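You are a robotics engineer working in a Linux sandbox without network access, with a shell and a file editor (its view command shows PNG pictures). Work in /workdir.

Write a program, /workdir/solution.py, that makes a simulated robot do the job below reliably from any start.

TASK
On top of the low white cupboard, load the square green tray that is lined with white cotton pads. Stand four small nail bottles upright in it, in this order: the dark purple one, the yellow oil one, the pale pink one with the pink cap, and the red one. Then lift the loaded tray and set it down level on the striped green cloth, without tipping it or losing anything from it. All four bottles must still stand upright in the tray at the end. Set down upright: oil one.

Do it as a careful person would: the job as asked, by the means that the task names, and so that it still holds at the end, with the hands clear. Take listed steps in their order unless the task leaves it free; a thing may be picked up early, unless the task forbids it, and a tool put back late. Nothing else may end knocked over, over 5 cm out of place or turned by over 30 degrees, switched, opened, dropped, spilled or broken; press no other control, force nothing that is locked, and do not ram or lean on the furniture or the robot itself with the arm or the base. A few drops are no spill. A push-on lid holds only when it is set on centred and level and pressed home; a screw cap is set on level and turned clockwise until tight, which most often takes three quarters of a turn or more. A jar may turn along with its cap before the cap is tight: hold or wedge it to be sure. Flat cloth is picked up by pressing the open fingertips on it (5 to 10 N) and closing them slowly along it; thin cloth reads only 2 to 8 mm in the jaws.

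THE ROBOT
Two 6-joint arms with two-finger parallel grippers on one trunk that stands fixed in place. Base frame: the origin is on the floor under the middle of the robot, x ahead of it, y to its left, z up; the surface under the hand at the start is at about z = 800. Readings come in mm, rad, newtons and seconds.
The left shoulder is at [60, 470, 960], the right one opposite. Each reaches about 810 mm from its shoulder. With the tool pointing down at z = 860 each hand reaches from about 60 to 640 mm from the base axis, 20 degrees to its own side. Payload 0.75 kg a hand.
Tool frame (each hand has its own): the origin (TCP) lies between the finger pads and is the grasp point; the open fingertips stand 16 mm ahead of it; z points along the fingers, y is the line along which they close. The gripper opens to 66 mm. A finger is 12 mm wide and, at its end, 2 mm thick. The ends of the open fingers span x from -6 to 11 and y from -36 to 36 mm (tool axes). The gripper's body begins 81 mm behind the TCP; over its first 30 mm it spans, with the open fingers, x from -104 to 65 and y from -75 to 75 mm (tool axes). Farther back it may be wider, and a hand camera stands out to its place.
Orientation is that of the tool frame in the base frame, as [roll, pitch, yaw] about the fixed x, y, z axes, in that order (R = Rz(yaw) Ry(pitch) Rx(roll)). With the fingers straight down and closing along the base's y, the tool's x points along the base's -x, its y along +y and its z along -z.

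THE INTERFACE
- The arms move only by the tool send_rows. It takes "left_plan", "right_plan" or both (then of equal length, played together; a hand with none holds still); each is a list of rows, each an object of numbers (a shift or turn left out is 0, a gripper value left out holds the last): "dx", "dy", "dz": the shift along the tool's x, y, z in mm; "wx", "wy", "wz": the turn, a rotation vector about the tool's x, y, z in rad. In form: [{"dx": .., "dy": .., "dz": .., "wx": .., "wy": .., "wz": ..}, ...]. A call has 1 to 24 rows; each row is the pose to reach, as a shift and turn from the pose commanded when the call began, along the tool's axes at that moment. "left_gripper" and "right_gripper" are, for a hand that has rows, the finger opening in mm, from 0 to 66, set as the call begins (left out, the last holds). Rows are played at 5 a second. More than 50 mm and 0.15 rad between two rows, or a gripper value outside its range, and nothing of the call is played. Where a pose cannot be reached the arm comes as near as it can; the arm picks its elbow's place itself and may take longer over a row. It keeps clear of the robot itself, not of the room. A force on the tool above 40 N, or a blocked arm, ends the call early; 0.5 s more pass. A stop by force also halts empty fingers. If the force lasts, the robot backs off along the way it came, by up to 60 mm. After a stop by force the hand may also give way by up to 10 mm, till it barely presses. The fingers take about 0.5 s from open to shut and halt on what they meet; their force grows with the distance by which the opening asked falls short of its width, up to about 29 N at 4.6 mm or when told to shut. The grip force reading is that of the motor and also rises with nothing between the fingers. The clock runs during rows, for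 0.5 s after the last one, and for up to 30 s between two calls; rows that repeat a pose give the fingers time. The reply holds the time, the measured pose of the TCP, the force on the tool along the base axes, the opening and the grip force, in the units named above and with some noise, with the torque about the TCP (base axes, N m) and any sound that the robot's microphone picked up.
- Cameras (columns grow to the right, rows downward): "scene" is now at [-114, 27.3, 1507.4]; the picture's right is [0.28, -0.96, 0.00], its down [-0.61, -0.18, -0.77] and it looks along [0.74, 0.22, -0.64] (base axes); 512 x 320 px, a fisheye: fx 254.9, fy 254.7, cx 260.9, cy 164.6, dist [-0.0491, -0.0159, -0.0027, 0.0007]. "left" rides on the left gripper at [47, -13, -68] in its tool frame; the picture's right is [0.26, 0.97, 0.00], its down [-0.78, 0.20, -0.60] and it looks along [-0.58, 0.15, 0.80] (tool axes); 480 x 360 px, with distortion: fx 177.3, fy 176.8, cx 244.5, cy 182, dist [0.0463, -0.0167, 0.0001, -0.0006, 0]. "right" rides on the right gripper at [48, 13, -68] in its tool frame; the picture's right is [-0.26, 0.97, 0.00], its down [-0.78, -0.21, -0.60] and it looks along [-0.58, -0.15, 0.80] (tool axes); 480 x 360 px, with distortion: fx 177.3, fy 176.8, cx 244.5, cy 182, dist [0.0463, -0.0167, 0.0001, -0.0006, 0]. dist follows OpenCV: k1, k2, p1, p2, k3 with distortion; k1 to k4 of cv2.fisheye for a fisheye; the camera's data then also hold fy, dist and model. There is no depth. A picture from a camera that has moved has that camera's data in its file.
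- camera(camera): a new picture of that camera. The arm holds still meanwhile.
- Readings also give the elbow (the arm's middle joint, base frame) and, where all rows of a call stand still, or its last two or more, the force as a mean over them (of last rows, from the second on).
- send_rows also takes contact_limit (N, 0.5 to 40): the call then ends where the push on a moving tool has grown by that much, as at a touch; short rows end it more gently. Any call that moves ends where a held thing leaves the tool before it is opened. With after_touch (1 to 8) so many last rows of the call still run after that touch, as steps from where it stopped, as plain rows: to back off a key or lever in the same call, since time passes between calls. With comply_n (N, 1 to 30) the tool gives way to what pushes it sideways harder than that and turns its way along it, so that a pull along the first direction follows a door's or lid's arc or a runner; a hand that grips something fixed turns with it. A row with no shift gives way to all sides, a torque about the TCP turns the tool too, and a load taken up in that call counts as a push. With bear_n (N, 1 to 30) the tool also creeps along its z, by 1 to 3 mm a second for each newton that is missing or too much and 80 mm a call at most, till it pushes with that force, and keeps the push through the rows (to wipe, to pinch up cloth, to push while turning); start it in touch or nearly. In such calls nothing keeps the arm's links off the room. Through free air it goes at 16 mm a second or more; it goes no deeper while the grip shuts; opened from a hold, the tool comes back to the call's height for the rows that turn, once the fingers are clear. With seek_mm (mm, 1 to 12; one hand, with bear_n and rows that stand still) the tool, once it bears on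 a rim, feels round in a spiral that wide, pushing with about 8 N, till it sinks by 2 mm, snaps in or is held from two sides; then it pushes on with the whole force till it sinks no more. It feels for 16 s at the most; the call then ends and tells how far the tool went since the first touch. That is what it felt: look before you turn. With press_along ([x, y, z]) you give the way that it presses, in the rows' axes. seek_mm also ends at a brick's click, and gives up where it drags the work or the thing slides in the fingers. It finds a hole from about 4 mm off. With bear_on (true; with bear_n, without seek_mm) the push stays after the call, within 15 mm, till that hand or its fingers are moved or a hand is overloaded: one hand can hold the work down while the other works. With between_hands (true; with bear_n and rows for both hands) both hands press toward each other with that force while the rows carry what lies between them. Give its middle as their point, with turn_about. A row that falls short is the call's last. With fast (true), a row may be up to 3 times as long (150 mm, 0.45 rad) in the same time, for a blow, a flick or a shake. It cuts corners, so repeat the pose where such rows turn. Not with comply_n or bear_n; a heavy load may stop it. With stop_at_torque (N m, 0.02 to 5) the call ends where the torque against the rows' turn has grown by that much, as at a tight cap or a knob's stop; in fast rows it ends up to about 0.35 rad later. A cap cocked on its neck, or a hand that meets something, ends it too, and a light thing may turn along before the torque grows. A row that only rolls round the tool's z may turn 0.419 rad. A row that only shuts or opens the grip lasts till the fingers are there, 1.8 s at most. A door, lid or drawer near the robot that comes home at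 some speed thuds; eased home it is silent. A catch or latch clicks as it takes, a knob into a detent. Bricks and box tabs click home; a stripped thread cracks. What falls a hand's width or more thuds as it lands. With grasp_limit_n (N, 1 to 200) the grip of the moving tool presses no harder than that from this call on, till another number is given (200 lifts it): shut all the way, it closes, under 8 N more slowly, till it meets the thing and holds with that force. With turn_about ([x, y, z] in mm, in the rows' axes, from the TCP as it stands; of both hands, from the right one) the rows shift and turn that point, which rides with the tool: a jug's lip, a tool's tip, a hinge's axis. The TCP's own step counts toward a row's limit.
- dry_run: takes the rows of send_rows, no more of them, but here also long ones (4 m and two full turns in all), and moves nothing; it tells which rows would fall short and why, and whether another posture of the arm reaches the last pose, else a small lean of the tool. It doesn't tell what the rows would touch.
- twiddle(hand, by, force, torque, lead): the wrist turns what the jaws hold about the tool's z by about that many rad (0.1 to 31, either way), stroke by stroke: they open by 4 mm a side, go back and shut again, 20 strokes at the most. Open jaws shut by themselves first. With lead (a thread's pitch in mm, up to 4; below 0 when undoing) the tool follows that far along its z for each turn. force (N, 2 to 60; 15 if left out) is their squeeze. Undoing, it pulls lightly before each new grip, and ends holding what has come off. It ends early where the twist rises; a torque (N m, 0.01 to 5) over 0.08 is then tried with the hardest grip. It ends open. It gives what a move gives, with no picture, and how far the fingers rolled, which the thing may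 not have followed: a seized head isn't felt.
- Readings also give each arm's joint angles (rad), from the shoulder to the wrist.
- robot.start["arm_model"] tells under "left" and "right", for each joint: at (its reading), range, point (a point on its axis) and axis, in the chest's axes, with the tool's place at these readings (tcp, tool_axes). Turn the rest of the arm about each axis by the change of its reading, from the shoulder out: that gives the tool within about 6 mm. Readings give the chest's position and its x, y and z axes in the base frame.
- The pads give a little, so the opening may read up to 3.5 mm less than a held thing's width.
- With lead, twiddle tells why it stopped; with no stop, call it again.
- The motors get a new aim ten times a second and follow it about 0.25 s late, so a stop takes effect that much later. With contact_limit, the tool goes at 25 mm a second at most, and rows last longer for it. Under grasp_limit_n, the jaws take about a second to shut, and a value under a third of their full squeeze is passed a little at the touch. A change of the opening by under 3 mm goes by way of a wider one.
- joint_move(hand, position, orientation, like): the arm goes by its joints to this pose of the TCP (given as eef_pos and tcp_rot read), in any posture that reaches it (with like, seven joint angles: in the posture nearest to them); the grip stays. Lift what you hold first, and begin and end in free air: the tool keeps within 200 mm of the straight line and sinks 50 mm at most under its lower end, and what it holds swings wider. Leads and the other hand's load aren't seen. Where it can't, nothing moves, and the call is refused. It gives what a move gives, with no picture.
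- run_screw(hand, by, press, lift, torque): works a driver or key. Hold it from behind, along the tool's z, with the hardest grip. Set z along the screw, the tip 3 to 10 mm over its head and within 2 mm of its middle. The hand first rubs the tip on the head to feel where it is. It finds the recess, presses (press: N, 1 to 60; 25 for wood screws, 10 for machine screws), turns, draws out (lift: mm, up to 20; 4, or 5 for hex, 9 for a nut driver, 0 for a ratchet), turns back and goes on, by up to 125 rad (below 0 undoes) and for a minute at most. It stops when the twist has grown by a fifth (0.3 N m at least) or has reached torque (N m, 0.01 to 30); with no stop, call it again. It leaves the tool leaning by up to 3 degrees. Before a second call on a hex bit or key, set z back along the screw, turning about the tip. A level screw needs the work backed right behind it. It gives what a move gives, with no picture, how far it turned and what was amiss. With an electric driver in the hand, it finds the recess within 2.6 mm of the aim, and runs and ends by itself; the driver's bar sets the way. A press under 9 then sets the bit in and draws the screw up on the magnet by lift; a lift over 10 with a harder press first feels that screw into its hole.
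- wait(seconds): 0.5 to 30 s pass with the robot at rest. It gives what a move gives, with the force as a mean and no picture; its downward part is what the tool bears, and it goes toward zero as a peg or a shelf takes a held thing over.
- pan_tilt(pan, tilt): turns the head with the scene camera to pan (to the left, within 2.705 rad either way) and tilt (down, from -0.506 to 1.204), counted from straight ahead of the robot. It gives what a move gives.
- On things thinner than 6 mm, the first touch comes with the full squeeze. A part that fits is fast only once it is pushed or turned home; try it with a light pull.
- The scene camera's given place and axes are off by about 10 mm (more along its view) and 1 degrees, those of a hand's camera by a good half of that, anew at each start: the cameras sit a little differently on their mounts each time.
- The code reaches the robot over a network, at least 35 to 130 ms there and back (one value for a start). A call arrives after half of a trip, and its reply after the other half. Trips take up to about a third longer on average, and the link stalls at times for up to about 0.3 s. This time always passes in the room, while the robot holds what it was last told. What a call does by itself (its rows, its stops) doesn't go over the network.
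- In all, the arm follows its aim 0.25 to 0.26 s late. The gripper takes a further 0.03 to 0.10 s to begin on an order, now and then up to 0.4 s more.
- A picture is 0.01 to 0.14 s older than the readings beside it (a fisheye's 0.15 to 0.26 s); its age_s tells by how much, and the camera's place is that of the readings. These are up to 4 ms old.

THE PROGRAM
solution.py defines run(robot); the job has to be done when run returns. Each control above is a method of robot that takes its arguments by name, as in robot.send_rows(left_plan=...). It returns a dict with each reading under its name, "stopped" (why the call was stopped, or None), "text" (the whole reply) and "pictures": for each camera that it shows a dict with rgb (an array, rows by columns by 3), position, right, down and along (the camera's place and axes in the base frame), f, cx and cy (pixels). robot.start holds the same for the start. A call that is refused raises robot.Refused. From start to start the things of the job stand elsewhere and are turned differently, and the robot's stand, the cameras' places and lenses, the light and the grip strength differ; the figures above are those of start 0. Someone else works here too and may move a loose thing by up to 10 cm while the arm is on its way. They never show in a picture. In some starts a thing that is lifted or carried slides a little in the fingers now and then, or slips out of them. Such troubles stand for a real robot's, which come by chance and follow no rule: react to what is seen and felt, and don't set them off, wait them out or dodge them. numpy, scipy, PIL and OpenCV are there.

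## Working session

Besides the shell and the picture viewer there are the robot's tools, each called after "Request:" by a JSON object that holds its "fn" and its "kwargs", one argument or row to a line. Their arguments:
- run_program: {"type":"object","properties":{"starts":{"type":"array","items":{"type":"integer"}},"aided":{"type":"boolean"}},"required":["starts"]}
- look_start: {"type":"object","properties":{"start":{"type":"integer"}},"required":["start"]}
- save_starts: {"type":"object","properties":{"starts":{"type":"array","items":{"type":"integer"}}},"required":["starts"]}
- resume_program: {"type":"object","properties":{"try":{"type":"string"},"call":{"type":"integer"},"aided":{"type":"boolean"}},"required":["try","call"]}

Start 0 reads:
clock: 0.0
left_eef_pos: [278.9, 78.6, 1070.9]
left_tcp_rot: [3.131, -0.005, -3.141]
left_force: [0.3, 0.2, 0.5]
left_moment: [0.0, 0.01, -0.01]
left_grip_width: 66.0
left_finger_force: 0.0
left_joint angles: [1.061, 0.335, 0.0, 1.08, 0.0, 1.74, 1.059]
left_elbow: [136.1, 335.2, 1224.2]
right_eef_pos: [313.3, -165.3, 1066.1]
right_tcp_rot: [-3.133, -0.007, -3.138]
right_force: [-0.5, -0.8, -0.9]
right_moment: [0.02, -0.02, 0.0]
right_grip_width: 66.0
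right_finger_force: 0.0
right_joint angles: [0.878, 0.133, 0.0, 1.384, 0.0, 1.637, 0.874]
right_elbow: [123.0, -393.9, 1250.3]
chest position: [0.0, 0.1, 960.0]
chest axes: [[1.0, 0.0, 0.0], [0.0, 1.0, 0.0], [0.0, 0.0, 1.0]]
head pan, tilt: [0.286, 0.689]
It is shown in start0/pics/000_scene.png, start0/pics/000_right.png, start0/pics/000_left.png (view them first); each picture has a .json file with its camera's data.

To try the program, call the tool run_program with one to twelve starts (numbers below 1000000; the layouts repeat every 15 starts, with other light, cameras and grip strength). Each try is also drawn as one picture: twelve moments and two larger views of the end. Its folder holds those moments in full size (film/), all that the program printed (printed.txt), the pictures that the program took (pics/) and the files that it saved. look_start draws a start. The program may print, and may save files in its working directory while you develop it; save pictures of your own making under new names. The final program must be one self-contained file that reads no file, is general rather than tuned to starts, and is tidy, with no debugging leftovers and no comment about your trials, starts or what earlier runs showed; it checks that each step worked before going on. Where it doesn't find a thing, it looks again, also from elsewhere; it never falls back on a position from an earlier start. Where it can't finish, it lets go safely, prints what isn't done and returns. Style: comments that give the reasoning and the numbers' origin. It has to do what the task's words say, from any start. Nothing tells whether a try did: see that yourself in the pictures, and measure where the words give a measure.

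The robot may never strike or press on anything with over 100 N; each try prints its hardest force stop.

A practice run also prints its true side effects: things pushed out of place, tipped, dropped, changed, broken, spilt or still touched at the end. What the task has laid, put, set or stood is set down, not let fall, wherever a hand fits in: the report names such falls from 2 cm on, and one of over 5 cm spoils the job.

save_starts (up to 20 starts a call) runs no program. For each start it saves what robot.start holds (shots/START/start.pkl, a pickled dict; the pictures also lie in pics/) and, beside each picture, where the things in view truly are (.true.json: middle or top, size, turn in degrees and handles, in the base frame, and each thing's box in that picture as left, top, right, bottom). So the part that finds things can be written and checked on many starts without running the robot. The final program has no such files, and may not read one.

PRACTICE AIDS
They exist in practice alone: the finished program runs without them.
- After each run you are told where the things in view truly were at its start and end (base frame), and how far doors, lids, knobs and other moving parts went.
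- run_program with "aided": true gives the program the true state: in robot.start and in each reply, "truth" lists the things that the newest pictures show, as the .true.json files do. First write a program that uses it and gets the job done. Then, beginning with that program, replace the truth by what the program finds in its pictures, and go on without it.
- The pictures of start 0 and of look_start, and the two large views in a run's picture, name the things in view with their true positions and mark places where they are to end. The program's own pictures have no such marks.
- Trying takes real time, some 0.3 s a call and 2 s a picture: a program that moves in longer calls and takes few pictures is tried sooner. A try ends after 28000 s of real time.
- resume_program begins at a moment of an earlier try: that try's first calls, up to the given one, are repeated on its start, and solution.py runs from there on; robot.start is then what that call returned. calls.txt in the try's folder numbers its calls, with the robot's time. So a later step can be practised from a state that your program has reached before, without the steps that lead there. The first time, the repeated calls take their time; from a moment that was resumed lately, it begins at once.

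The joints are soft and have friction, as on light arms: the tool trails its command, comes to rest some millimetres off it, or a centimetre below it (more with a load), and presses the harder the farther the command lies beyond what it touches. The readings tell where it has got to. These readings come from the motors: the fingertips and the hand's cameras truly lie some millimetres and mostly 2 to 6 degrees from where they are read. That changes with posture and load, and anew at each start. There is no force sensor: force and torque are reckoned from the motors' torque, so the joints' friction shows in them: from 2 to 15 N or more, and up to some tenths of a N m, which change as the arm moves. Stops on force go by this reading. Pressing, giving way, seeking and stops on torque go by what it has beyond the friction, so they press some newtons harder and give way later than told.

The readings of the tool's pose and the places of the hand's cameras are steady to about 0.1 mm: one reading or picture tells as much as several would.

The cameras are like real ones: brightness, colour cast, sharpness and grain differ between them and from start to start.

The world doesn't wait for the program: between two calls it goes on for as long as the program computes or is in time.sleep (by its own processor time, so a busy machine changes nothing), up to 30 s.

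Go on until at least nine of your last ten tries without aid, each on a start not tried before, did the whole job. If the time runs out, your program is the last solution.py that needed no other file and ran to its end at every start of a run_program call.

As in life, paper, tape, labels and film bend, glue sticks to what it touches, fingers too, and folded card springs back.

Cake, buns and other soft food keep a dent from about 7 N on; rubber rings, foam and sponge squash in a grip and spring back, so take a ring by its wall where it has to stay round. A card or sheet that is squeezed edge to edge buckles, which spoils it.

```bash
cd /workdir; ls -laR . | head -50; cat start0/pics/*.json; nproc; free -g; python3 -c "import numpy, scipy, cv2, PIL, sys; print(sys.version, numpy.__version__, scipy.__version__, cv2.__version__, PIL.__version__)"; pip list 2>/dev/null
```

```text
.:
total 16
drwxr-xr-x  4 agent agent 4096 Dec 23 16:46 .
drwxr-xr-x 22 root  root  4096 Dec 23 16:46 ..
drwxr-xr-x  2 agent agent 4096 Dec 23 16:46 pics
drwxr-xr-x  3 agent agent 4096 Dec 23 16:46 start0

./pics:
total 8
drwxr-xr-x 2 agent agent 4096 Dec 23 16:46 .
drwxr-xr-x 4 agent agent 4096 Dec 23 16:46 ..

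./start0:
total 12
drwxr-xr-x 3 agent agent 4096 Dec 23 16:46 .
drwxr-xr-x 4 agent agent 4096 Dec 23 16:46 ..
drwxr-xr-x 2 agent agent 4096 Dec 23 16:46 pics

./start0/pics:
total 720
drwxr-xr-x 2 agent agent   4096 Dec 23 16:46 .
drwxr-xr-x 3 agent agent   4096 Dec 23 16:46 ..
-rw-r--r-- 1 agent agent    273 Jan  1  1970 000_left.json
-rw-r--r-- 1 agent agent 272901 Jan  1  1970 000_left.png
-rw-r--r-- 1 agent agent    278 Jan  1  1970 000_right.json
-rw-r--r-- 1 agent agent 210625 Jan  1  1970 000_right.png
-rw-r--r-- 1 agent agent    274 Jan  1  1970 000_scene.json
-rw-r--r-- 1 agent agent 227728 Jan  1  1970 000_scene.png
{"position": [232.3, 64.5, 1139.2], "right": [-0.2553, 0.9668, 0.0121], "down": [0.779, 0.1982, 0.5949], "along": [0.5727, 0.1613, -0.8037], "f": 177.3, "cx": 244.5, "cy": 182.0, "fy": 176.8, "dist": [0.0463, -0.0167, 0.0001, -0.0006, 0], "model": "radial", "age_s": 0.027}{"position": [266.1, -152.0, 1132.7], "right": [0.2535, 0.9672, -0.0096], "down": [0.7794, -0.1984, 0.5943], "along": [0.5729, -0.1582, -0.8042], "f": 177.3, "cx": 244.5, "cy": 182.0, "fy": 176.8, "dist": [0.0463, -0.0167, 0.0001, -0.0006, 0], "model": "radial", "age_s": 0.042}{"position": [-114.0, 27.3, 1507.4], "right": [0.2818, -0.9595, 0.0], "down": [-0.6109, -0.1794, -0.7711], "along": [0.7399, 0.2173, -0.6367], "f": 254.9, "cx": 260.9, "cy": 164.6, "fy": 254.7, "dist": [-0.0491, -0.0159, -0.0027, 0.0007], "model": "fisheye", "age_s": 0.222}2
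               total        used        free      shared  buff/cache   available
Mem:               3           0           3           0           0           3
Swap:              0           0           0
3.13.15 (main, Aug  5 2026, 12:25:43) [GCC 15.3.0] 2.3.5 1.16.1 4.12.0 12.3.0
```

View /workdir/start0/pics/000_scene.png

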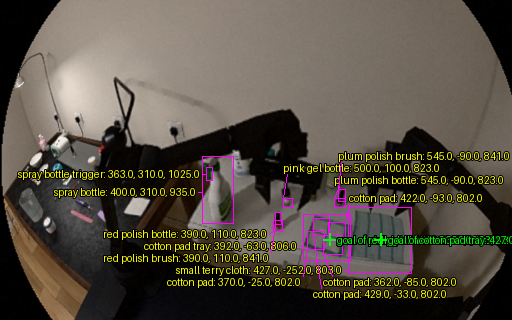

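View /workdir/start0/pics/000_right.png

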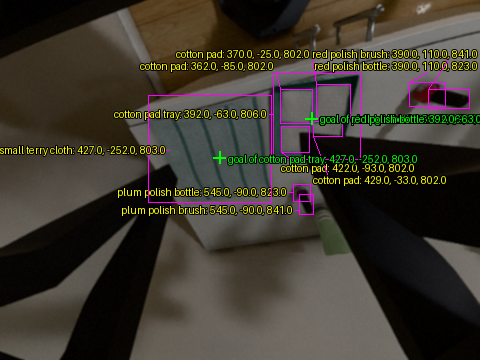

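View /workdir/start0/pics/000_left.png

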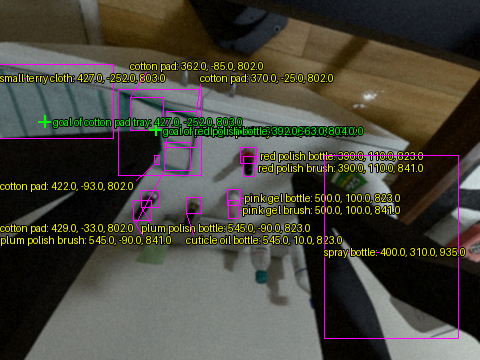

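Request:
{"fn": "save_starts", "kwargs": {
  "starts": [0,1,2,3,4,5,6,7,8,9,10,11,12,13,14]
}}

```text
shots/0: start.pkl, pics/000_scene.true.json, pics/000_right.true.json, pics/000_left.true.json
shots/1: start.pkl, pics/000_scene.true.json, pics/000_right.true.json, pics/000_left.true.json
shots/2: start.pkl, pics/000_scene.true.json, pics/000_right.true.json, pics/000_left.true.json
shots/3: start.pkl, pics/000_scene.true.json, pics/000_right.true.json, pics/000_left.true.json
shots/4: start.pkl, pics/000_scene.true.json, pics/000_right.true.json, pics/000_left.true.json
shots/5: start.pkl, pics/000_scene.true.json, pics/000_right.true.json, pics/000_left.true.json
shots/6: start.pkl, pics/000_scene.true.json, pics/000_right.true.json, pics/000_left.true.json
shots/7: start.pkl, pics/000_scene.true.json, pics/000_right.true.json, pics/000_left.true.json
shots/8: start.pkl, pics/000_scene.true.json, pics/000_right.true.json, pics/000_left.true.json
shots/9: start.pkl, pics/000_scene.true.json, pics/000_right.true.json, pics/000_left.true.json
shots/10: start.pkl, pics/000_scene.true.json, pics/000_right.true.json, pics/000_left.true.json
shots/11: start.pkl, pics/000_scene.true.json, pics/000_right.true.json, pics/000_left.true.json
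shots/12: start.pkl, pics/000_scene.true.json, pics/000_right.true.json, pics/000_left.true.json
shots/13: start.pkl, pics/000_scene.true.json, pics/000_right.true.json, pics/000_left.true.json
shots/14: start.pkl, pics/000_scene.true.json, pics/000_right.true.json, pics/000_left.true.json
```

```bash
cd /workdir; ls -la shots/0 shots/0/pics; cat shots/0/pics/000_scene.true.json; echo; cat shots/0/pics/000_left.true.json; echo; python3 -c "
import pickle
d=pickle.load(open('shots/0/start.pkl','rb'))
for k,v in d.items():
    if k=='pictures':
        for c,p in v.items():
            print(c,{a:(b if a!='rgb' else b.shape) for a,b in p.items()})
    else: print(k,repr(v))
"
```

```text
shots/0:
total 1512
drwxr-xr-x  3 agent agent    4096 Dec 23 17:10 .
drwxr-xr-x 17 agent agent    4096 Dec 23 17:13 ..
drwxr-xr-x  2 agent agent    4096 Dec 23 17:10 pics
-rw-r--r--  1 agent agent 1533320 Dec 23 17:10 start.pkl

shots/0/pics:
total 716
drwxr-xr-x 2 agent agent   4096 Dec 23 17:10 .
drwxr-xr-x 3 agent agent   4096 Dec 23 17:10 ..
-rw-r--r-- 1 agent agent    273 Jan  1  1970 000_left.json
-rw-r--r-- 1 agent agent 270849 Jan  1  1970 000_left.png
-rw-r--r-- 1 agent agent   3592 Jan  1  1970 000_left.true.json
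-rw-r--r-- 1 agent agent    278 Jan  1  1970 000_right.json
-rw-r--r-- 1 agent agent 199637 Jan  1  1970 000_right.png
-rw-r--r-- 1 agent agent   3473 Jan  1  1970 000_right.true.json
-rw-r--r-- 1 agent agent    274 Jan  1  1970 000_scene.json
-rw-r--r-- 1 agent agent 221522 Jan  1  1970 000_scene.png
-rw-r--r-- 1 agent agent   3566 Jan  1  1970 000_scene.true.json
{"time_s": 0.0, "things": [{"name": "plum polish bottle", "centre": [545.0, -90.0, 823.0], "size": [30.0, 30.0, 46.0], "yaw": -90.0, "tilt": 0, "foot_top_z": [800.0, 846.0], "box": [334, 198, 345, 207]}, {"name": "pad tray", "top": [392.0, -63.0, 804.0], "size": [124.0, 124.0], "yaw": -7.0}, {"name": "cuticle oil bottle", "centre": [545.0, 10.0, 823.0], "size": [30.0, 30.0, 46.0], "yaw": -90.0, "tilt": 0, "foot_top_z": [800.0, 846.0]}, {"name": "pink gel bottle", "centre": [500.0, 100.0, 823.0], "size": [30.0, 30.0, 46.0], "yaw": -90.0, "tilt": 0, "foot_top_z": [800.0, 846.0], "box": [283, 198, 292, 207]}, {"name": "red polish bottle", "centre": [390.0, 110.0, 823.0], "size": [30.0, 30.0, 46.0], "yaw": -90.0, "tilt": 0, "foot_top_z": [800.0, 846.0], "box": [273, 220, 282, 231]}, {"name": "cotton pad tray", "centre": [392.0, -63.0, 806.0], "size": [130.0, 130.0, 12.0], "yaw": -7.0, "tilt": 0, "foot_top_z": [800.0, 812.0], "box": [303, 214, 350, 260]}, {"name": "small terry cloth", "centre": [427.0, -252.0, 803.0], "corners": [[527.0, -155.0, 803.0], [328.0, -148.0, 803.0], [322.0, -346.0, 803.0], [521.0, -352.0, 803.0]], "top_z": 804.0, "own_corners": [[328.0, -148.0, 803.0], [322.0, -346.0, 803.0], [521.0, -352.0, 803.0], [527.0, -155.0, 803.0]], "lies_open": 1.0, "box": [348, 207, 411, 273]}, {"name": "red polish brush", "centre": [390.0, 110.0, 841.0], "size": [19.0, 19.0, 70.0], "yaw": -90.0, "tilt": 0, "foot_top_z":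 [806.0, 875.0], "box": [275, 212, 281, 224]}, {"name": "spray bottle trigger", "centre": [363.0, 310.0, 1025.0], "handles": [[356.0, 310.0, 1020.0]], "moves": "turns", "axis": [0.0, -1.0, 0.0], "pivot": [367.0, 310.0, 1048.0], "now": -0.0, "shut_open": [0.0, 20.0], "box": [206, 167, 212, 180]}, {"name": "cotton pad", "centre": [362.0, -85.0, 802.0], "corners": [[395.0, -65.0, 802.0], [345.0, -57.0, 802.0], [330.0, -105.0, 802.0], [379.0, -114.0, 802.0]], "top_z": 804.0, "own_corners": [[330.0, -105.0, 802.0], [379.0, -114.0, 802.0], [395.0, -65.0, 802.0], [345.0, -57.0, 802.0]], "lies_open": 1.0, "box": [323, 235, 342, 254]}, {"name": "cotton pad", "centre": [422.0, -93.0, 802.0], "corners": [[453.0, -71.0, 802.0], [403.0, -66.0, 802.0], [390.0, -115.0, 802.0], [440.0, -120.0, 802.0]], "top_z": 803.0, "own_corners": [[390.0, -115.0, 802.0], [440.0, -120.0, 802.0], [453.0, -71.0, 802.0], [403.0, -66.0, 802.0]], "lies_open": 1.0, "box": [328, 222, 345, 241]}, {"name": "cotton pad", "centre": [370.0, -25.0, 802.0], "corners": [[400.0, -2.0, 802.0], [350.0, 1.0, 802.0], [339.0, -49.0, 802.0], [390.0, -52.0, 802.0]], "top_z": 803.0, "own_corners": [[339.0, -49.0, 802.0], [390.0, -52.0, 802.0], [400.0, -2.0, 802.0], [350.0, 1.0, 802.0]], "lies_open": 1.0, "box": [307, 231, 324, 249]}, {"name": "pink gel brush", "centre": [500.0, 100.0, 841.0], "size": [19.0, 19.0, 70.0], "yaw": -90.0, "tilt": 0, "foot_top_z": [806.0, 875.0]}, {"name": "spray bottle", "centre": [400.0, 310.0, 935.0], "size": [111.0, 58.0, 270.0], "yaw": 0.0, "tilt": 0, "foot_top_z": [800.0, 1070.0], "box": [202, 156, 233, 223]}, {"name": "cotton pad", "centre": [429.0, -33.0, 802.0], "corners": [[458.0, -8.0, 802.0], [408.0, -8.0, 802.0], [400.0, -58.0, 802.0], [450.0, -59.0, 802.0]], "top_z": 804.0, "own_corners":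 [[400.0, -58.0, 802.0], [450.0, -59.0, 802.0], [458.0, -8.0, 802.0], [408.0, -8.0, 802.0]], "lies_open": 1.0, "box": [313, 218, 329, 235]}, {"name": "plum polish brush", "centre": [545.0, -90.0, 841.0], "size": [19.0, 19.0, 70.0], "yaw": -90.0, "tilt": 0, "foot_top_z": [806.0, 875.0], "box": [338, 189, 345, 201]}]}
{"time_s": 0.0, "things": [{"name": "plum polish bottle", "centre": [545.0, -90.0, 823.0], "size": [30.0, 30.0, 46.0], "yaw": -90.0, "tilt": 0, "foot_top_z": [800.0, 846.0], "box": [141, 190, 159, 207]}, {"name": "pad tray", "top": [392.0, -63.0, 804.0], "size": [124.0, 124.0], "yaw": -7.0}, {"name": "cuticle oil bottle", "centre": [545.0, 10.0, 823.0], "size": [30.0, 30.0, 46.0], "yaw": -90.0, "tilt": 0, "foot_top_z": [800.0, 846.0], "box": [186, 197, 201, 213]}, {"name": "pink gel bottle", "centre": [500.0, 100.0, 823.0], "size": [30.0, 30.0, 46.0], "yaw": -90.0, "tilt": 0, "foot_top_z": [800.0, 846.0], "box": [227, 189, 240, 205]}, {"name": "red polish bottle", "centre": [390.0, 110.0, 823.0], "size": [30.0, 30.0, 46.0], "yaw": -90.0, "tilt": 0, "foot_top_z": [800.0, 846.0], "box": [240, 147, 256, 163]}, {"name": "cotton pad tray", "centre": [392.0, -63.0, 806.0], "size": [130.0, 130.0, 12.0], "yaw": -7.0, "tilt": 0, "foot_top_z": [800.0, 812.0], "box": [118, 89, 201, 175]}, {"name": "small terry cloth", "centre": [427.0, -252.0, 803.0], "corners": [[527.0, -155.0, 803.0], [328.0, -148.0, 803.0], [322.0, -346.0, 803.0], [521.0, -352.0, 803.0]], "top_z": 804.0, "own_corners": [[328.0, -148.0, 803.0], [322.0, -346.0, 803.0], [521.0, -352.0, 803.0], [527.0, -155.0, 803.0]], "lies_open": 1.0, "box": [-10, 64, 113, 138]}, {"name": "red polish brush", "centre": [390.0, 110.0, 841.0], "size": [19.0, 19.0, 70.0], "yaw": -90.0, "tilt": 0, "foot_top_z": [806.0, 875.0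], "box": [243, 156, 254, 176]}, {"name": "spray bottle trigger", "centre": [363.0, 310.0, 1025.0], "handles": [[356.0, 310.0, 1020.0]], "moves": "turns", "axis": [0.0, -1.0, 0.0], "pivot": [367.0, 310.0, 1048.0], "now": -0.0, "shut_open": [0.0, 20.0]}, {"name": "cotton pad", "centre": [362.0, -85.0, 802.0], "corners": [[395.0, -65.0, 802.0], [345.0, -57.0, 802.0], [330.0, -105.0, 802.0], [379.0, -114.0, 802.0]], "top_z": 804.0, "own_corners": [[330.0, -105.0, 802.0], [379.0, -114.0, 802.0], [395.0, -65.0, 802.0], [345.0, -57.0, 802.0]], "lies_open": 1.0, "box": [130, 97, 163, 130]}, {"name": "cotton pad", "centre": [422.0, -93.0, 802.0], "corners": [[453.0, -71.0, 802.0], [403.0, -66.0, 802.0], [390.0, -115.0, 802.0], [440.0, -120.0, 802.0]], "top_z": 803.0, "own_corners": [[390.0, -115.0, 802.0], [440.0, -120.0, 802.0], [453.0, -71.0, 802.0], [403.0, -66.0, 802.0]], "lies_open": 1.0, "box": [154, 155, 159, 164]}, {"name": "cotton pad", "centre": [370.0, -25.0, 802.0], "corners": [[400.0, -2.0, 802.0], [350.0, 1.0, 802.0], [339.0, -49.0, 802.0], [390.0, -52.0, 802.0]], "top_z": 803.0, "own_corners": [[339.0, -49.0, 802.0], [390.0, -52.0, 802.0], [400.0, -2.0, 802.0], [350.0, 1.0, 802.0]], "lies_open": 1.0, "box": [166, 111, 196, 147]}, {"name": "pink gel brush", "centre": [500.0, 100.0, 841.0], "size": [19.0, 19.0, 70.0], "yaw": -90.0, "tilt": 0, "foot_top_z": [806.0, 875.0], "box": [228, 200, 238, 218]}, {"name": "spray bottle", "centre": [400.0, 310.0, 935.0], "size": [111.0, 58.0, 270.0], "yaw": 0.0, "tilt": 0, "foot_top_z": [800.0, 1070.0], "box": [324, 155, 458, 338]}, {"name": "cotton pad", "centre": [429.0, -33.0, 802.0], "corners": [[458.0, -8.0, 802.0], [408.0, -8.0, 802.0], [400.0, -58.0, 802.0], [450.0, -59.0, 802.0]], "top_z": 804.0, "own_corners": [[400.0,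 -58.0, 802.0], [450.0, -59.0, 802.0], [458.0, -8.0, 802.0], [408.0, -8.0, 802.0]], "lies_open": 1.0, "box": [164, 142, 190, 170]}, {"name": "plum polish brush", "centre": [545.0, -90.0, 841.0], "size": [19.0, 19.0, 70.0], "yaw": -90.0, "tilt": 0, "foot_top_z": [806.0, 875.0], "box": [133, 200, 151, 220]}]}
stopped None
text 'clock: 0.0\nleft_eef_pos: [278.9, 78.6, 1070.9]\nleft_tcp_rot: [3.131, -0.005, -3.141]\nleft_force: [0.3, 0.2, 0.5]\nleft_moment: [0.0, 0.01, -0.01]\nleft_grip_width: 66.0\nleft_finger_force: 0.0\nleft_joint angles: [1.061, 0.335, 0.0, 1.08, 0.0, 1.74, 1.059]\nleft_elbow: [136.1, 335.2, 1224.2]\nright_eef_pos: [313.3, -165.3, 1066.1]\nright_tcp_rot: [-3.133, -0.007, -3.138]\nright_force: [-0.5, -0.8, -0.9]\nright_moment: [0.02, -0.02, 0.0]\nright_grip_width: 66.0\nright_finger_force: 0.0\nright_joint angles: [0.878, 0.133, 0.0, 1.384, 0.0, 1.637, 0.874]\nright_elbow: [123.0, -393.9, 1250.3]\nchest position: [0.0, 0.1, 960.0]\nchest axes: [[1.0, 0.0, 0.0], [0.0, 1.0, 0.0], [0.0, 0.0, 1.0]]\nhead pan, tilt: [0.286, 0.689]'
clock 0.0
left_eef_pos [278.9, 78.6, 1070.9]
left_tcp_rot [3.131, -0.005, -3.141]
left_force [0.3, 0.2, 0.5]
left_moment [0.0, 0.01, -0.01]
left_grip_width 66.0
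left_finger_force 0.0
left_joint angles [1.061, 0.335, 0.0, 1.08, 0.0, 1.74, 1.059]
left_elbow [136.1, 335.2, 1224.2]
right_eef_pos [313.3, -165.3, 1066.1]
right_tcp_rot [-3.133, -0.007, -3.138]
right_force [-0.5, -0.8, -0.9]
right_moment [0.02, -0.02, 0.0]
right_grip_width 66.0
right_finger_force 0.0
right_joint angles [0.878, 0.133, 0.0, 1.384, 0.0, 1.637, 0.874]
right_elbow [123.0, -393.9, 1250.3]
chest position [0.0, 0.1, 960.0]
chest axes [[1.0, 0.0, 0.0], [0.0, 1.0, 0.0], [0.0, 0.0, 1.0]]
head pan, tilt [0.286, 0.689]
scene {'position': array([-114. ,   27.3, 1507.4]), 'right': array([ 0.2818, -0.9595,  0.    ]), 'down': array([-0.6109, -0.1794, -0.7711]), 'along': array([ 0.7399,  0.2173, -0.6367]), 'f': 254.9, 'cx': 260.9, 'cy': 164.6, 'fy': 254.7, 'dist': array([-0.0491, -0.0159, -0.0027,  0.0007]), 'model': 'fisheye', 'age_s': 0.222, 'rgb': (320, 512, 3)}
right {'position': array([ 266.1, -152. , 1132.7]), 'right': array([ 0.2535,  0.9672, -0.0096]), 'down': array([ 0.7794, -0.1984,  0.5943]), 'along': array([ 0.5729, -0.1582, -0.8042]), 'f': 177.3, 'cx': 244.5, 'cy': 182.0, 'fy': 176.8, 'dist': array([ 0.0463, -0.0167,  0.0001, -0.0006,  0.    ]), 'model': 'radial', 'age_s': 0.042, 'rgb': (360, 480, 3)}
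left {'position': array([ 232.3,   64.5, 1139.2]), 'right': array([-0.2553,  0.9668,  0.0121]), 'down': array([0.779 , 0.1982, 0.5949]), 'along': array([ 0.5727,  0.1613, -0.8037]), 'f': 177.3, 'cx': 244.5, 'cy': 182.0, 'fy': 176.8, 'dist': array([ 0.0463, -0.0167,  0.0001, -0.0006,  0.    ]), 'model': 'radial', 'age_s': 0.027, 'rgb': (360, 480, 3)}
arm_model {'left': {'at': [1.06081, 0.33441, 0.0, 1.07984, 0.0007, 1.74027, 1.05941], 'range': [[-3.05433, 3.05433], [-1.81514, 1.22173], [0.0, 0.0], [0.03491, 3.10669], [-3.05433, 3.05433], [-1.8326, 2.19911], [-3.05433, 3.05433]], 'point': [[60.0, 470.0, -48.0], [60.0, 470.0, 0.0], [60.0, 470.0, 0.0], [135.5, 335.0, 263.8], [232.0, 162.6, 295.0], [280.2, 76.4, 310.6], [279.5, 77.5, 205.9]], 'axis': [[0.0, 0.0, -1.0], [0.8727, 0.4882, 0.0], [0.0, 0.0, 0.0], [0.8727, 0.4882, 0.0], [-0.4822, 0.862, -0.156], [0.8728, 0.4881, -0.0007], [0.0069, -0.0109, 0.9999]], 'slides': [False, False, False, False, False, False, False], 'tcp': [278.9, 78.6, 110.9], 'tool_axes': [[-1.0, 0.0007, 0.0061], [0.0007, 0.9999, 0.0109], [-0.0061, 0.0109, -0.9999]]}, 'right': {'at': [0.87773, 0.13247, 0.0, 1.3837, -0.00017, 1.6366, 0.87424], 'range': [[-3.05433, 3.05433], [-1.81514, 1.22173], [0.0, 0.0], [0.03491, 3.10669], [-3.05433, 3.05433], [-1.8326, 2.19911], [-3.05433, 3.05433]], 'point': [[60.0, -470.0, -48.1], [60.0, -470.0, 0.0], [60.0, -470.0, 0.0], [123.0, -394.1, 289.5], [250.6, -240.5, 300.4], [314.4, -163.7, 305.9], [313.7, -164.6, 201.2]], 'axis': [[0.0, 0.0, 1.0], [-0.7693, 0.6389, 0.0], [0.0, 0.0, 0.0], [-0.7693, 0.6389, 0.0], [0.638, 0.7681, 0.0547], [-0.7693, 0.6389, -0.0001], [-0.007, -0.0086, -0.9999]], 'slides': [False, False, False, False, False, False, False], 'tcp': [313.1, -165.4, 106.2], 'tool_axes': [[-1.0, -0.0027, 0.0062],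 [-0.0027, 1.0, -0.0086], [-0.0062, -0.0086, -0.9999]]}}
```

```bash
cd /workdir; mkdir -p view; cat > summ.py <<'E'
import json,pickle,glob,sys
for s in range(15):
    T={}
    for c in ['scene','left','right']:
        for t in json.load(open(f'shots/{s}/pics/000_{c}.true.json'))['things']:
            if t['name']!='cotton pad': T[t['name']]=t
    d=pickle.load(open(f'shots/{s}/start.pkl','rb'))
    print('---',s,d['left_eef_pos'],d['right_eef_pos'],d['head pan, tilt'],d['chest position'],d['pictures']['scene']['position'],d['pictures']['scene']['f'],d['pictures']['left']['f'])
    for n,t in sorted(T.items()):
        if 'brush' in n or 'trigger' in n: continue
        print('  ',n,t.get('centre',t.get('top')),t.get('size'),t.get('yaw'),t.get('corners',''))
E
python3 summ.py
cat > mont.py <<'E'
import cv2,numpy as np,sys
def mont(files,out,cols=3,scale=1.0,gamma=1.0):
    ims=[cv2.imread(f) for f in files]
    ims=[cv2.resize(i,None,fx=scale,fy=scale,interpolation=cv2.INTER_CUBIC) for i in ims]
    h=max(i.shape[0] for i in ims);w=max(i.shape[1] for i in ims)
    rows=(len(ims)+cols-1)//cols
    M=np.zeros((rows*h,cols*w,3),np.uint8)
    for k,i in enumerate(ims):
        i=(255*(i/255.)**gamma).astype(np.uint8)
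        cv2.putText(i,files[k][-30:],(3,12),0,0.4,(0,255,255),1)
        M[k//cols*h:k//cols*h+i.shape[0],k%cols*w:k%cols*w+i.shape[1]]=i
    cv2.imwrite(out,M)
if __name__=='__main__':
    mont(sys.argv[5:],sys.argv[1],int(sys.argv[2]),float(sys.argv[3]),float(sys.argv[4]))
E
python3 mont.py view/a.png 3 1 0.8 shots/{0..14}/pics/000_scene.png
python3 mont.py view/b.png 1 3 0.7 shots/0/pics/000_left.png
```

```text
--- 0 [278.9, 78.6, 1070.9] [313.3, -165.3, 1066.1] [0.286, 0.689] [0.0, 0.1, 960.0] [-114.    27.3 1507.4] 254.9 177.3
   cotton pad tray [392.0, -63.0, 806.0] [130.0, 130.0, 12.0] -7.0 
   cuticle oil bottle [545.0, 10.0, 823.0] [30.0, 30.0, 46.0] -90.0 
   pad tray [392.0, -63.0, 804.0] [124.0, 124.0] -7.0 
   pink gel bottle [500.0, 100.0, 823.0] [30.0, 30.0, 46.0] -90.0 
   plum polish bottle [545.0, -90.0, 823.0] [30.0, 30.0, 46.0] -90.0 
   red polish bottle [390.0, 110.0, 823.0] [30.0, 30.0, 46.0] -90.0 
   small terry cloth [427.0, -252.0, 803.0] None None [[527.0, -155.0, 803.0], [328.0, -148.0, 803.0], [322.0, -346.0, 803.0], [521.0, -352.0, 803.0]]
   spray bottle [400.0, 310.0, 935.0] [111.0, 58.0, 270.0] 0.0 
--- 1 [274.3, 95.6, 1089.6] [303.1, -183.6, 1127.9] [-0.08, 1.031] [-0.2, 0.1, 960.1] [-131.9   -6.1 1477.6] 254.9 177.3
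   cotton pad tray [439.0, -11.0, 806.0] [130.0, 130.0, 12.0] -11.0 
   cuticle oil bottle [545.0, 10.0, 823.0] [30.0, 30.0, 46.0] -90.0 
   pad tray [439.0, -11.0, 804.0] [124.0, 124.0] -11.0 
   pink gel bottle [500.0, 100.0, 823.0] [30.0, 30.0, 46.0] -90.0 
   plum polish bottle [545.0, -90.0, 823.0] [30.0, 30.0, 46.0] -90.0 
   red polish bottle [390.0, 110.0, 823.0] [30.0, 30.0, 46.0] -90.0 
   small terry cloth [427.0, -252.0, 803.0] None None [[527.0, -155.0, 803.0], [328.0, -148.0, 803.0], [322.0, -346.0, 803.0], [521.0, -352.0, 803.0]]
   spray bottle [400.0, 310.0, 935.0] [111.0, 58.0, 270.0] 0.0 
--- 2 [321.6, 147.8, 1026.8] [330.5, -127.2, 1025.4] [-0.234, 1.004] [-0.0, 0.0, 960.0] [-131.5  -18.  1479.8] 254.9 177.3
   cotton pad tray [411.0, -8.0, 806.0] [130.0, 130.0, 12.0] -90.0 
   cuticle oil bottle [545.0, 10.0, 823.0] [30.0, 30.0, 46.0] -90.0 
   pad tray [411.0, -8.0, 804.0] [124.0, 124.0] -90.0 
   pink gel bottle [500.0, 100.0, 823.0] [30.0, 30.0, 46.0] -90.0 
   plum polish bottle [545.0, -90.0, 823.0] [30.0, 30.0, 46.0] -90.0 
   red polish bottle [390.0, 110.0, 823.0] [30.0, 30.0, 46.0] -90.0 
   small terry cloth [427.0, -252.0, 803.0] None None [[527.0, -155.0, 803.0], [328.0, -148.0, 803.0], [322.0, -346.0, 803.0], [521.0, -352.0, 803.0]]
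   spray bottle [400.0, 310.0, 935.0] [111.0, 58.0, 270.0] 0.0 
--- 3 [324.4, 141.4, 1060.9] [265.9, -115.5, 1078.8] [-0.316, 1.012] [-0.2, -0.0, 960.0] [-132.   -24.6 1475.9] 254.9 177.3
   cotton pad tray [415.0, -26.0, 806.0] [130.0, 130.0, 12.0] -54.0 
   cuticle oil bottle [545.0, 10.0, 823.0] [30.0, 30.0, 46.0] -90.0 
   lid [620.0, 190.0, 927.0] [28.0, 28.0, 18.0] -90.0 
   pad tray [415.0, -26.0, 804.0] [124.0, 124.0] -54.0 
   pink gel bottle [500.0, 100.0, 823.0] [30.0, 30.0, 46.0] -90.0 
   plum polish bottle [545.0, -90.0, 823.0] [30.0, 30.0, 46.0] -90.0 
   red polish bottle [390.0, 110.0, 823.0] [30.0, 30.0, 46.0] -90.0 
   small terry cloth [427.0, -252.0, 803.0] None None [[527.0, -155.0, 803.0], [328.0, -148.0, 803.0], [322.0, -346.0, 803.0], [521.0, -352.0, 803.0]]
   spray bottle [400.0, 310.0, 935.0] [111.0, 58.0, 270.0] 0.0 
--- 4 [279.4, 77.8, 1061.8] [319.1, -153.1, 1059.5] [-0.368, 0.593] [0.0, 0.0, 960.1] [-112.7  -36.5 1516.9] 254.9 177.3
   cotton pad tray [355.0, -62.0, 806.0] [130.0, 130.0, 12.0] -92.0 
   cuticle oil bottle [495.0, 10.0, 823.0] [30.0, 30.0, 46.0] -90.0 
   pad tray [355.0, -62.0, 804.0] [124.0, 124.0] -92.0 
   pink gel bottle [450.0, 100.0, 823.0] [30.0, 30.0, 46.0] -90.0 
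   plum polish bottle [495.0, -90.0, 823.0] [30.0, 30.0, 46.0] -90.0 
   red polish bottle [340.0, 110.0, 823.0] [30.0, 30.0, 46.0] -90.0 
   small terry cloth [377.0, -252.0, 803.0] None None [[477.0, -155.0, 803.0], [278.0, -148.0, 803.0], [272.0, -346.0, 803.0], [471.0, -352.0, 803.0]]
   spray bottle [350.0, 310.0, 935.0] [111.0, 58.0, 270.0] 0.0 
--- 5 [319.2, 154.2, 1026.9] [369.5, -196.2, 1027.3] [-0.489, 0.555] [0.0, -0.0, 959.9] [-116.5  -48.1 1520.8] 254.9 177.3
   cotton pad tray [431.0, -25.0, 806.0] [130.0, 130.0, 12.0] -107.0 
   cuticle oil bottle [545.0, 10.0, 823.0] [30.0, 30.0, 46.0] -90.0 
   pad tray [431.0, -25.0, 804.0] [124.0, 124.0] -107.0 
   pink gel bottle [500.0, 100.0, 823.0] [30.0, 30.0, 46.0] -90.0 
   plum polish bottle [545.0, -90.0, 823.0] [30.0, 30.0, 46.0] -90.0 
   red polish bottle [390.0, 110.0, 823.0] [30.0, 30.0, 46.0] -90.0 
   small terry cloth [427.0, -252.0, 803.0] None None [[527.0, -155.0, 803.0], [328.0, -148.0, 803.0], [322.0, -346.0, 803.0], [521.0, -352.0, 803.0]]
   spray bottle [400.0, 310.0, 935.0] [111.0, 58.0, 270.0] 0.0 
--- 6 [322.4, 145.0, 1026.2] [329.2, -129.0, 1026.4] [-0.637, 1.08] [0.0, 0.0, 960.0] [-149.4  -42.6 1474.1] 254.9 177.3
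   cotton pad tray [431.0, -58.0, 806.0] [130.0, 130.0, 12.0] 68.0 
   cuticle oil bottle [545.0, 10.0, 823.0] [30.0, 30.0, 46.0] -90.0 
   pad tray [431.0, -58.0, 804.0] [124.0, 124.0] 68.0 
   pink gel bottle [500.0, 100.0, 823.0] [30.0, 30.0, 46.0] -90.0 
   plum polish bottle [545.0, -90.0, 823.0] [30.0, 30.0, 46.0] -90.0 
   red polish bottle [390.0, 110.0, 823.0] [30.0, 30.0, 46.0] -90.0 
   small terry cloth [427.0, -252.0, 803.0] None None [[527.0, -155.0, 803.0], [328.0, -148.0, 803.0], [322.0, -346.0, 803.0], [521.0, -352.0, 803.0]]
   spray bottle [400.0, 311.0, 935.0] [111.0, 58.0, 270.0] 1.0 
--- 7 [340.4, 99.3, 1047.9] [309.7, -172.4, 1076.6] [-0.276, 0.613] [-0.2, -0.1, 959.9] [-110.5  -27.3 1515. ] 254.9 177.3
   cotton pad tray [477.0, -70.0, 806.0] [130.0, 130.0, 12.0] 128.0 
   cuticle oil bottle [595.0, -40.0, 823.0] [30.0, 30.0, 46.0] -90.0 
   pad tray [477.0, -70.0, 804.0] [124.0, 124.0] 128.0 
   pink gel bottle [550.0, 50.0, 823.0] [30.0, 30.0, 46.0] -90.0 
   plum polish bottle [595.0, -140.0, 823.0] [30.0, 30.0, 46.0] -90.0 
   red polish bottle [440.0, 60.0, 823.0] [30.0, 30.0, 46.0] -90.0 
   small terry cloth [477.0, -302.0, 803.0] None None [[577.0, -205.0, 803.0], [378.0, -198.0, 803.0], [372.0, -396.0, 803.0], [571.0, -402.0, 803.0]]
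   spray bottle [450.0, 260.0, 935.0] [111.0, 58.0, 270.0] 0.0 
--- 8 [274.1, 94.9, 1069.4] [369.9, -194.6, 1026.4] [-0.346, 1.201] [-0.1, 0.0, 960.0] [-149.2  -20.8 1466.1] 254.9 177.3
   cotton pad tray [408.0, -24.0, 806.0] [130.0, 130.0, 12.0] -110.0 
   cuticle oil bottle [545.0, 10.0, 823.0] [30.0, 30.0, 46.0] -90.0 
   pad tray [408.0, -24.0, 804.0] [124.0, 124.0] -110.0 
   pink gel bottle [500.0, 100.0, 823.0] [30.0, 30.0, 46.0] -90.0 
   plum polish bottle [545.0, -90.0, 823.0] [30.0, 30.0, 46.0] -90.0 
   red polish bottle [390.0, 110.0, 823.0] [30.0, 30.0, 46.0] -90.0 
   small terry cloth [427.0, -252.0, 803.0] None None [[527.0, -155.0, 803.0], [328.0, -148.0, 803.0], [322.0, -346.0, 803.0], [521.0, -352.0, 803.0]]
   spray bottle [400.0, 310.0, 935.0] [111.0, 58.0, 270.0] 0.0 
--- 9 [274.6, 91.1, 1061.1] [287.6, -207.7, 1127.2] [-0.007, 0.606] [-0.0, -0.1, 959.9] [-1.0640e+02 -8.0000e-01  1.5157e+03] 254.9 177.3
   cotton pad tray [364.0, -69.0, 806.0] [130.0, 130.0, 12.0] -74.0 
   lid [570.0, 140.0, 927.0] [28.0, 28.0, 18.0] -90.0 
   pad tray [364.0, -69.0, 804.0] [124.0, 124.0] -74.0 
   pink gel bottle [450.0, 50.0, 823.0] [30.0, 30.0, 46.0] -90.0 
   plum polish bottle [495.0, -140.0, 823.0] [30.0, 30.0, 46.0] -90.0 
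   red polish bottle [340.0, 60.0, 823.0] [30.0, 30.0, 46.0] -90.0 
   small terry cloth [377.0, -302.0, 803.0] None None [[477.0, -205.0, 803.0], [278.0, -198.0, 803.0], [272.0, -396.0, 803.0], [471.0, -402.0, 803.0]]
   spray bottle [350.0, 260.0, 935.0] [111.0, 58.0, 270.0] 0.0 
--- 10 [278.1, 83.8, 1084.6] [306.8, -177.2, 1098.3] [-0.22, 0.998] [-0.1, -0.0, 960.0] [-130.8  -17.  1480.2] 254.9 177.3
   cotton pad tray [434.0, -56.0, 806.0] [130.0, 130.0, 12.0] 168.0 
   cuticle oil bottle [545.0, 10.0, 823.0] [30.0, 30.0, 46.0] -90.0 
   pad tray [434.0, -56.0, 804.0] [124.0, 124.0] 168.0 
   pink gel bottle [500.0, 100.0, 823.0] [30.0, 30.0, 46.0] -90.0 
   plum polish bottle [545.0, -90.0, 823.0] [30.0, 30.0, 46.0] -90.0 
   red polish bottle [390.0, 110.0, 823.0] [30.0, 30.0, 46.0] -90.0 
   small terry cloth [427.0, -252.0, 803.0] None None [[527.0, -155.0, 803.0], [328.0, -148.0, 803.0], [322.0, -346.0, 803.0], [521.0, -352.0, 803.0]]
   spray bottle [400.0, 310.0, 935.0] [111.0, 58.0, 270.0] 0.0 
--- 11 [342.8, 89.1, 1024.4] [324.1, -142.8, 1026.4] [0.215, 1.019] [-0.1, -0.1, 959.9] [-132.3   16.3 1478.6] 254.9 177.3
   cotton pad tray [436.0, -75.0, 806.0] [130.0, 130.0, 12.0] -1.0 
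   cuticle oil bottle [545.0, 10.0, 823.0] [30.0, 30.0, 46.0] -90.0 
   pad tray [436.0, -75.0, 804.0] [124.0, 124.0] -1.0 
   pink gel bottle [500.0, 100.0, 823.0] [30.0, 30.0, 46.0] -90.0 
   plum polish bottle [545.0, -90.0, 823.0] [30.0, 30.0, 46.0] -90.0 
   red polish bottle [390.0, 110.0, 823.0] [30.0, 30.0, 46.0] -90.0 
   small terry cloth [427.0, -252.0, 803.0] None None [[527.0, -155.0, 803.0], [328.0, -148.0, 803.0], [322.0, -346.0, 803.0], [521.0, -352.0, 803.0]]
   spray bottle [400.0, 310.0, 935.0] [111.0, 58.0, 270.0] 0.0 
--- 12 [263.2, 121.7, 1079.9] [301.8, -185.8, 1110.6] [-0.218, 1.155] [0.0, -0.0, 959.8] [-143.2  -14.  1468.9] 254.9 177.3
   cotton pad tray [377.0, -17.0, 806.0] [130.0, 130.0, 12.0] 97.0 
   cuticle oil bottle [495.0, 10.0, 823.0] [30.0, 30.0, 46.0] -90.0 
   pad tray [377.0, -17.0, 804.0] [124.0, 124.0] 97.0 
   pink gel bottle [450.0, 100.0, 823.0] [30.0, 30.0, 46.0] -90.0 
   plum polish bottle [495.0, -90.0, 823.0] [30.0, 30.0, 46.0] -90.0 
   red polish bottle [340.0, 110.0, 823.0] [30.0, 30.0, 46.0] -90.0 
   small terry cloth [377.0, -252.0, 803.0] None None [[477.0, -155.0, 803.0], [278.0, -148.0, 803.0], [272.0, -346.0, 803.0], [471.0, -352.0, 803.0]]
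   spray bottle [350.0, 310.0, 935.0] [111.0, 58.0, 270.0] 0.0 
--- 13 [334.9, 117.1, 1053.9] [267.6, -111.4, 1068.7] [0.009, 1.201] [-0.2, -0.1, 960.1] [-1.4560e+02  5.0000e-01  1.4661e+03] 254.9 177.3
   cotton pad tray [356.0, -25.0, 806.0] [130.0, 130.0, 12.0] -178.0 
   cuticle oil bottle [495.0, 10.0, 823.0] [30.0, 30.0, 46.0] -90.0 
   lid [570.0, 190.0, 927.0] [28.0, 28.0, 18.0] -90.0 
   pad tray [356.0, -25.0, 804.0] [124.0, 124.0] -178.0 
   pink gel bottle [450.0, 100.0, 823.0] [30.0, 30.0, 46.0] -90.0 
   plum polish bottle [495.0, -90.0, 823.0] [30.0, 30.0, 46.0] -90.0 
   red polish bottle [340.0, 110.0, 823.0] [30.0, 30.0, 46.0] -90.0 
   small terry cloth [377.0, -252.0, 803.0] None None [[477.0, -155.0, 803.0], [278.0, -148.0, 803.0], [272.0, -346.0, 803.0], [471.0, -352.0, 803.0]]
   spray bottle [350.0, 310.0, 935.0] [111.0, 58.0, 270.0] 0.0 
--- 14 [288.8, 1.4, 1055.0] [290.3, -202.2, 1105.6] [0.124, 0.766] [0.2, 0.1, 959.9] [-114.7   11.6 1500.1] 254.9 177.3
   cotton pad tray [369.0, -166.0, 806.0] [130.0, 130.0, 12.0] 3.0 
   cuticle oil bottle [495.0, -90.0, 823.0] [30.0, 30.0, 46.0] -90.0 
   lid [570.0, 90.0, 927.0] [28.0, 28.0, 18.0] -90.0 
   pad tray [369.0, -166.0, 804.0] [124.0, 124.0] 3.0 
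   pink gel bottle [450.0, 0.0, 823.0] [30.0, 30.0, 46.0] -90.0 
   plum polish bottle [495.0, -190.0, 823.0] [30.0, 30.0, 46.0] -90.0 
   red polish bottle [340.0, 10.0, 823.0] [30.0, 30.0, 46.0] -90.0 
   small terry cloth [377.0, -352.0, 803.0] None None [[477.0, -255.0, 803.0], [278.0, -248.0, 803.0], [272.0, -446.0, 803.0], [471.0, -452.0, 803.0]]
   spray bottle [350.0, 210.0, 935.0] [111.0, 58.0, 270.0] 0.0 
```

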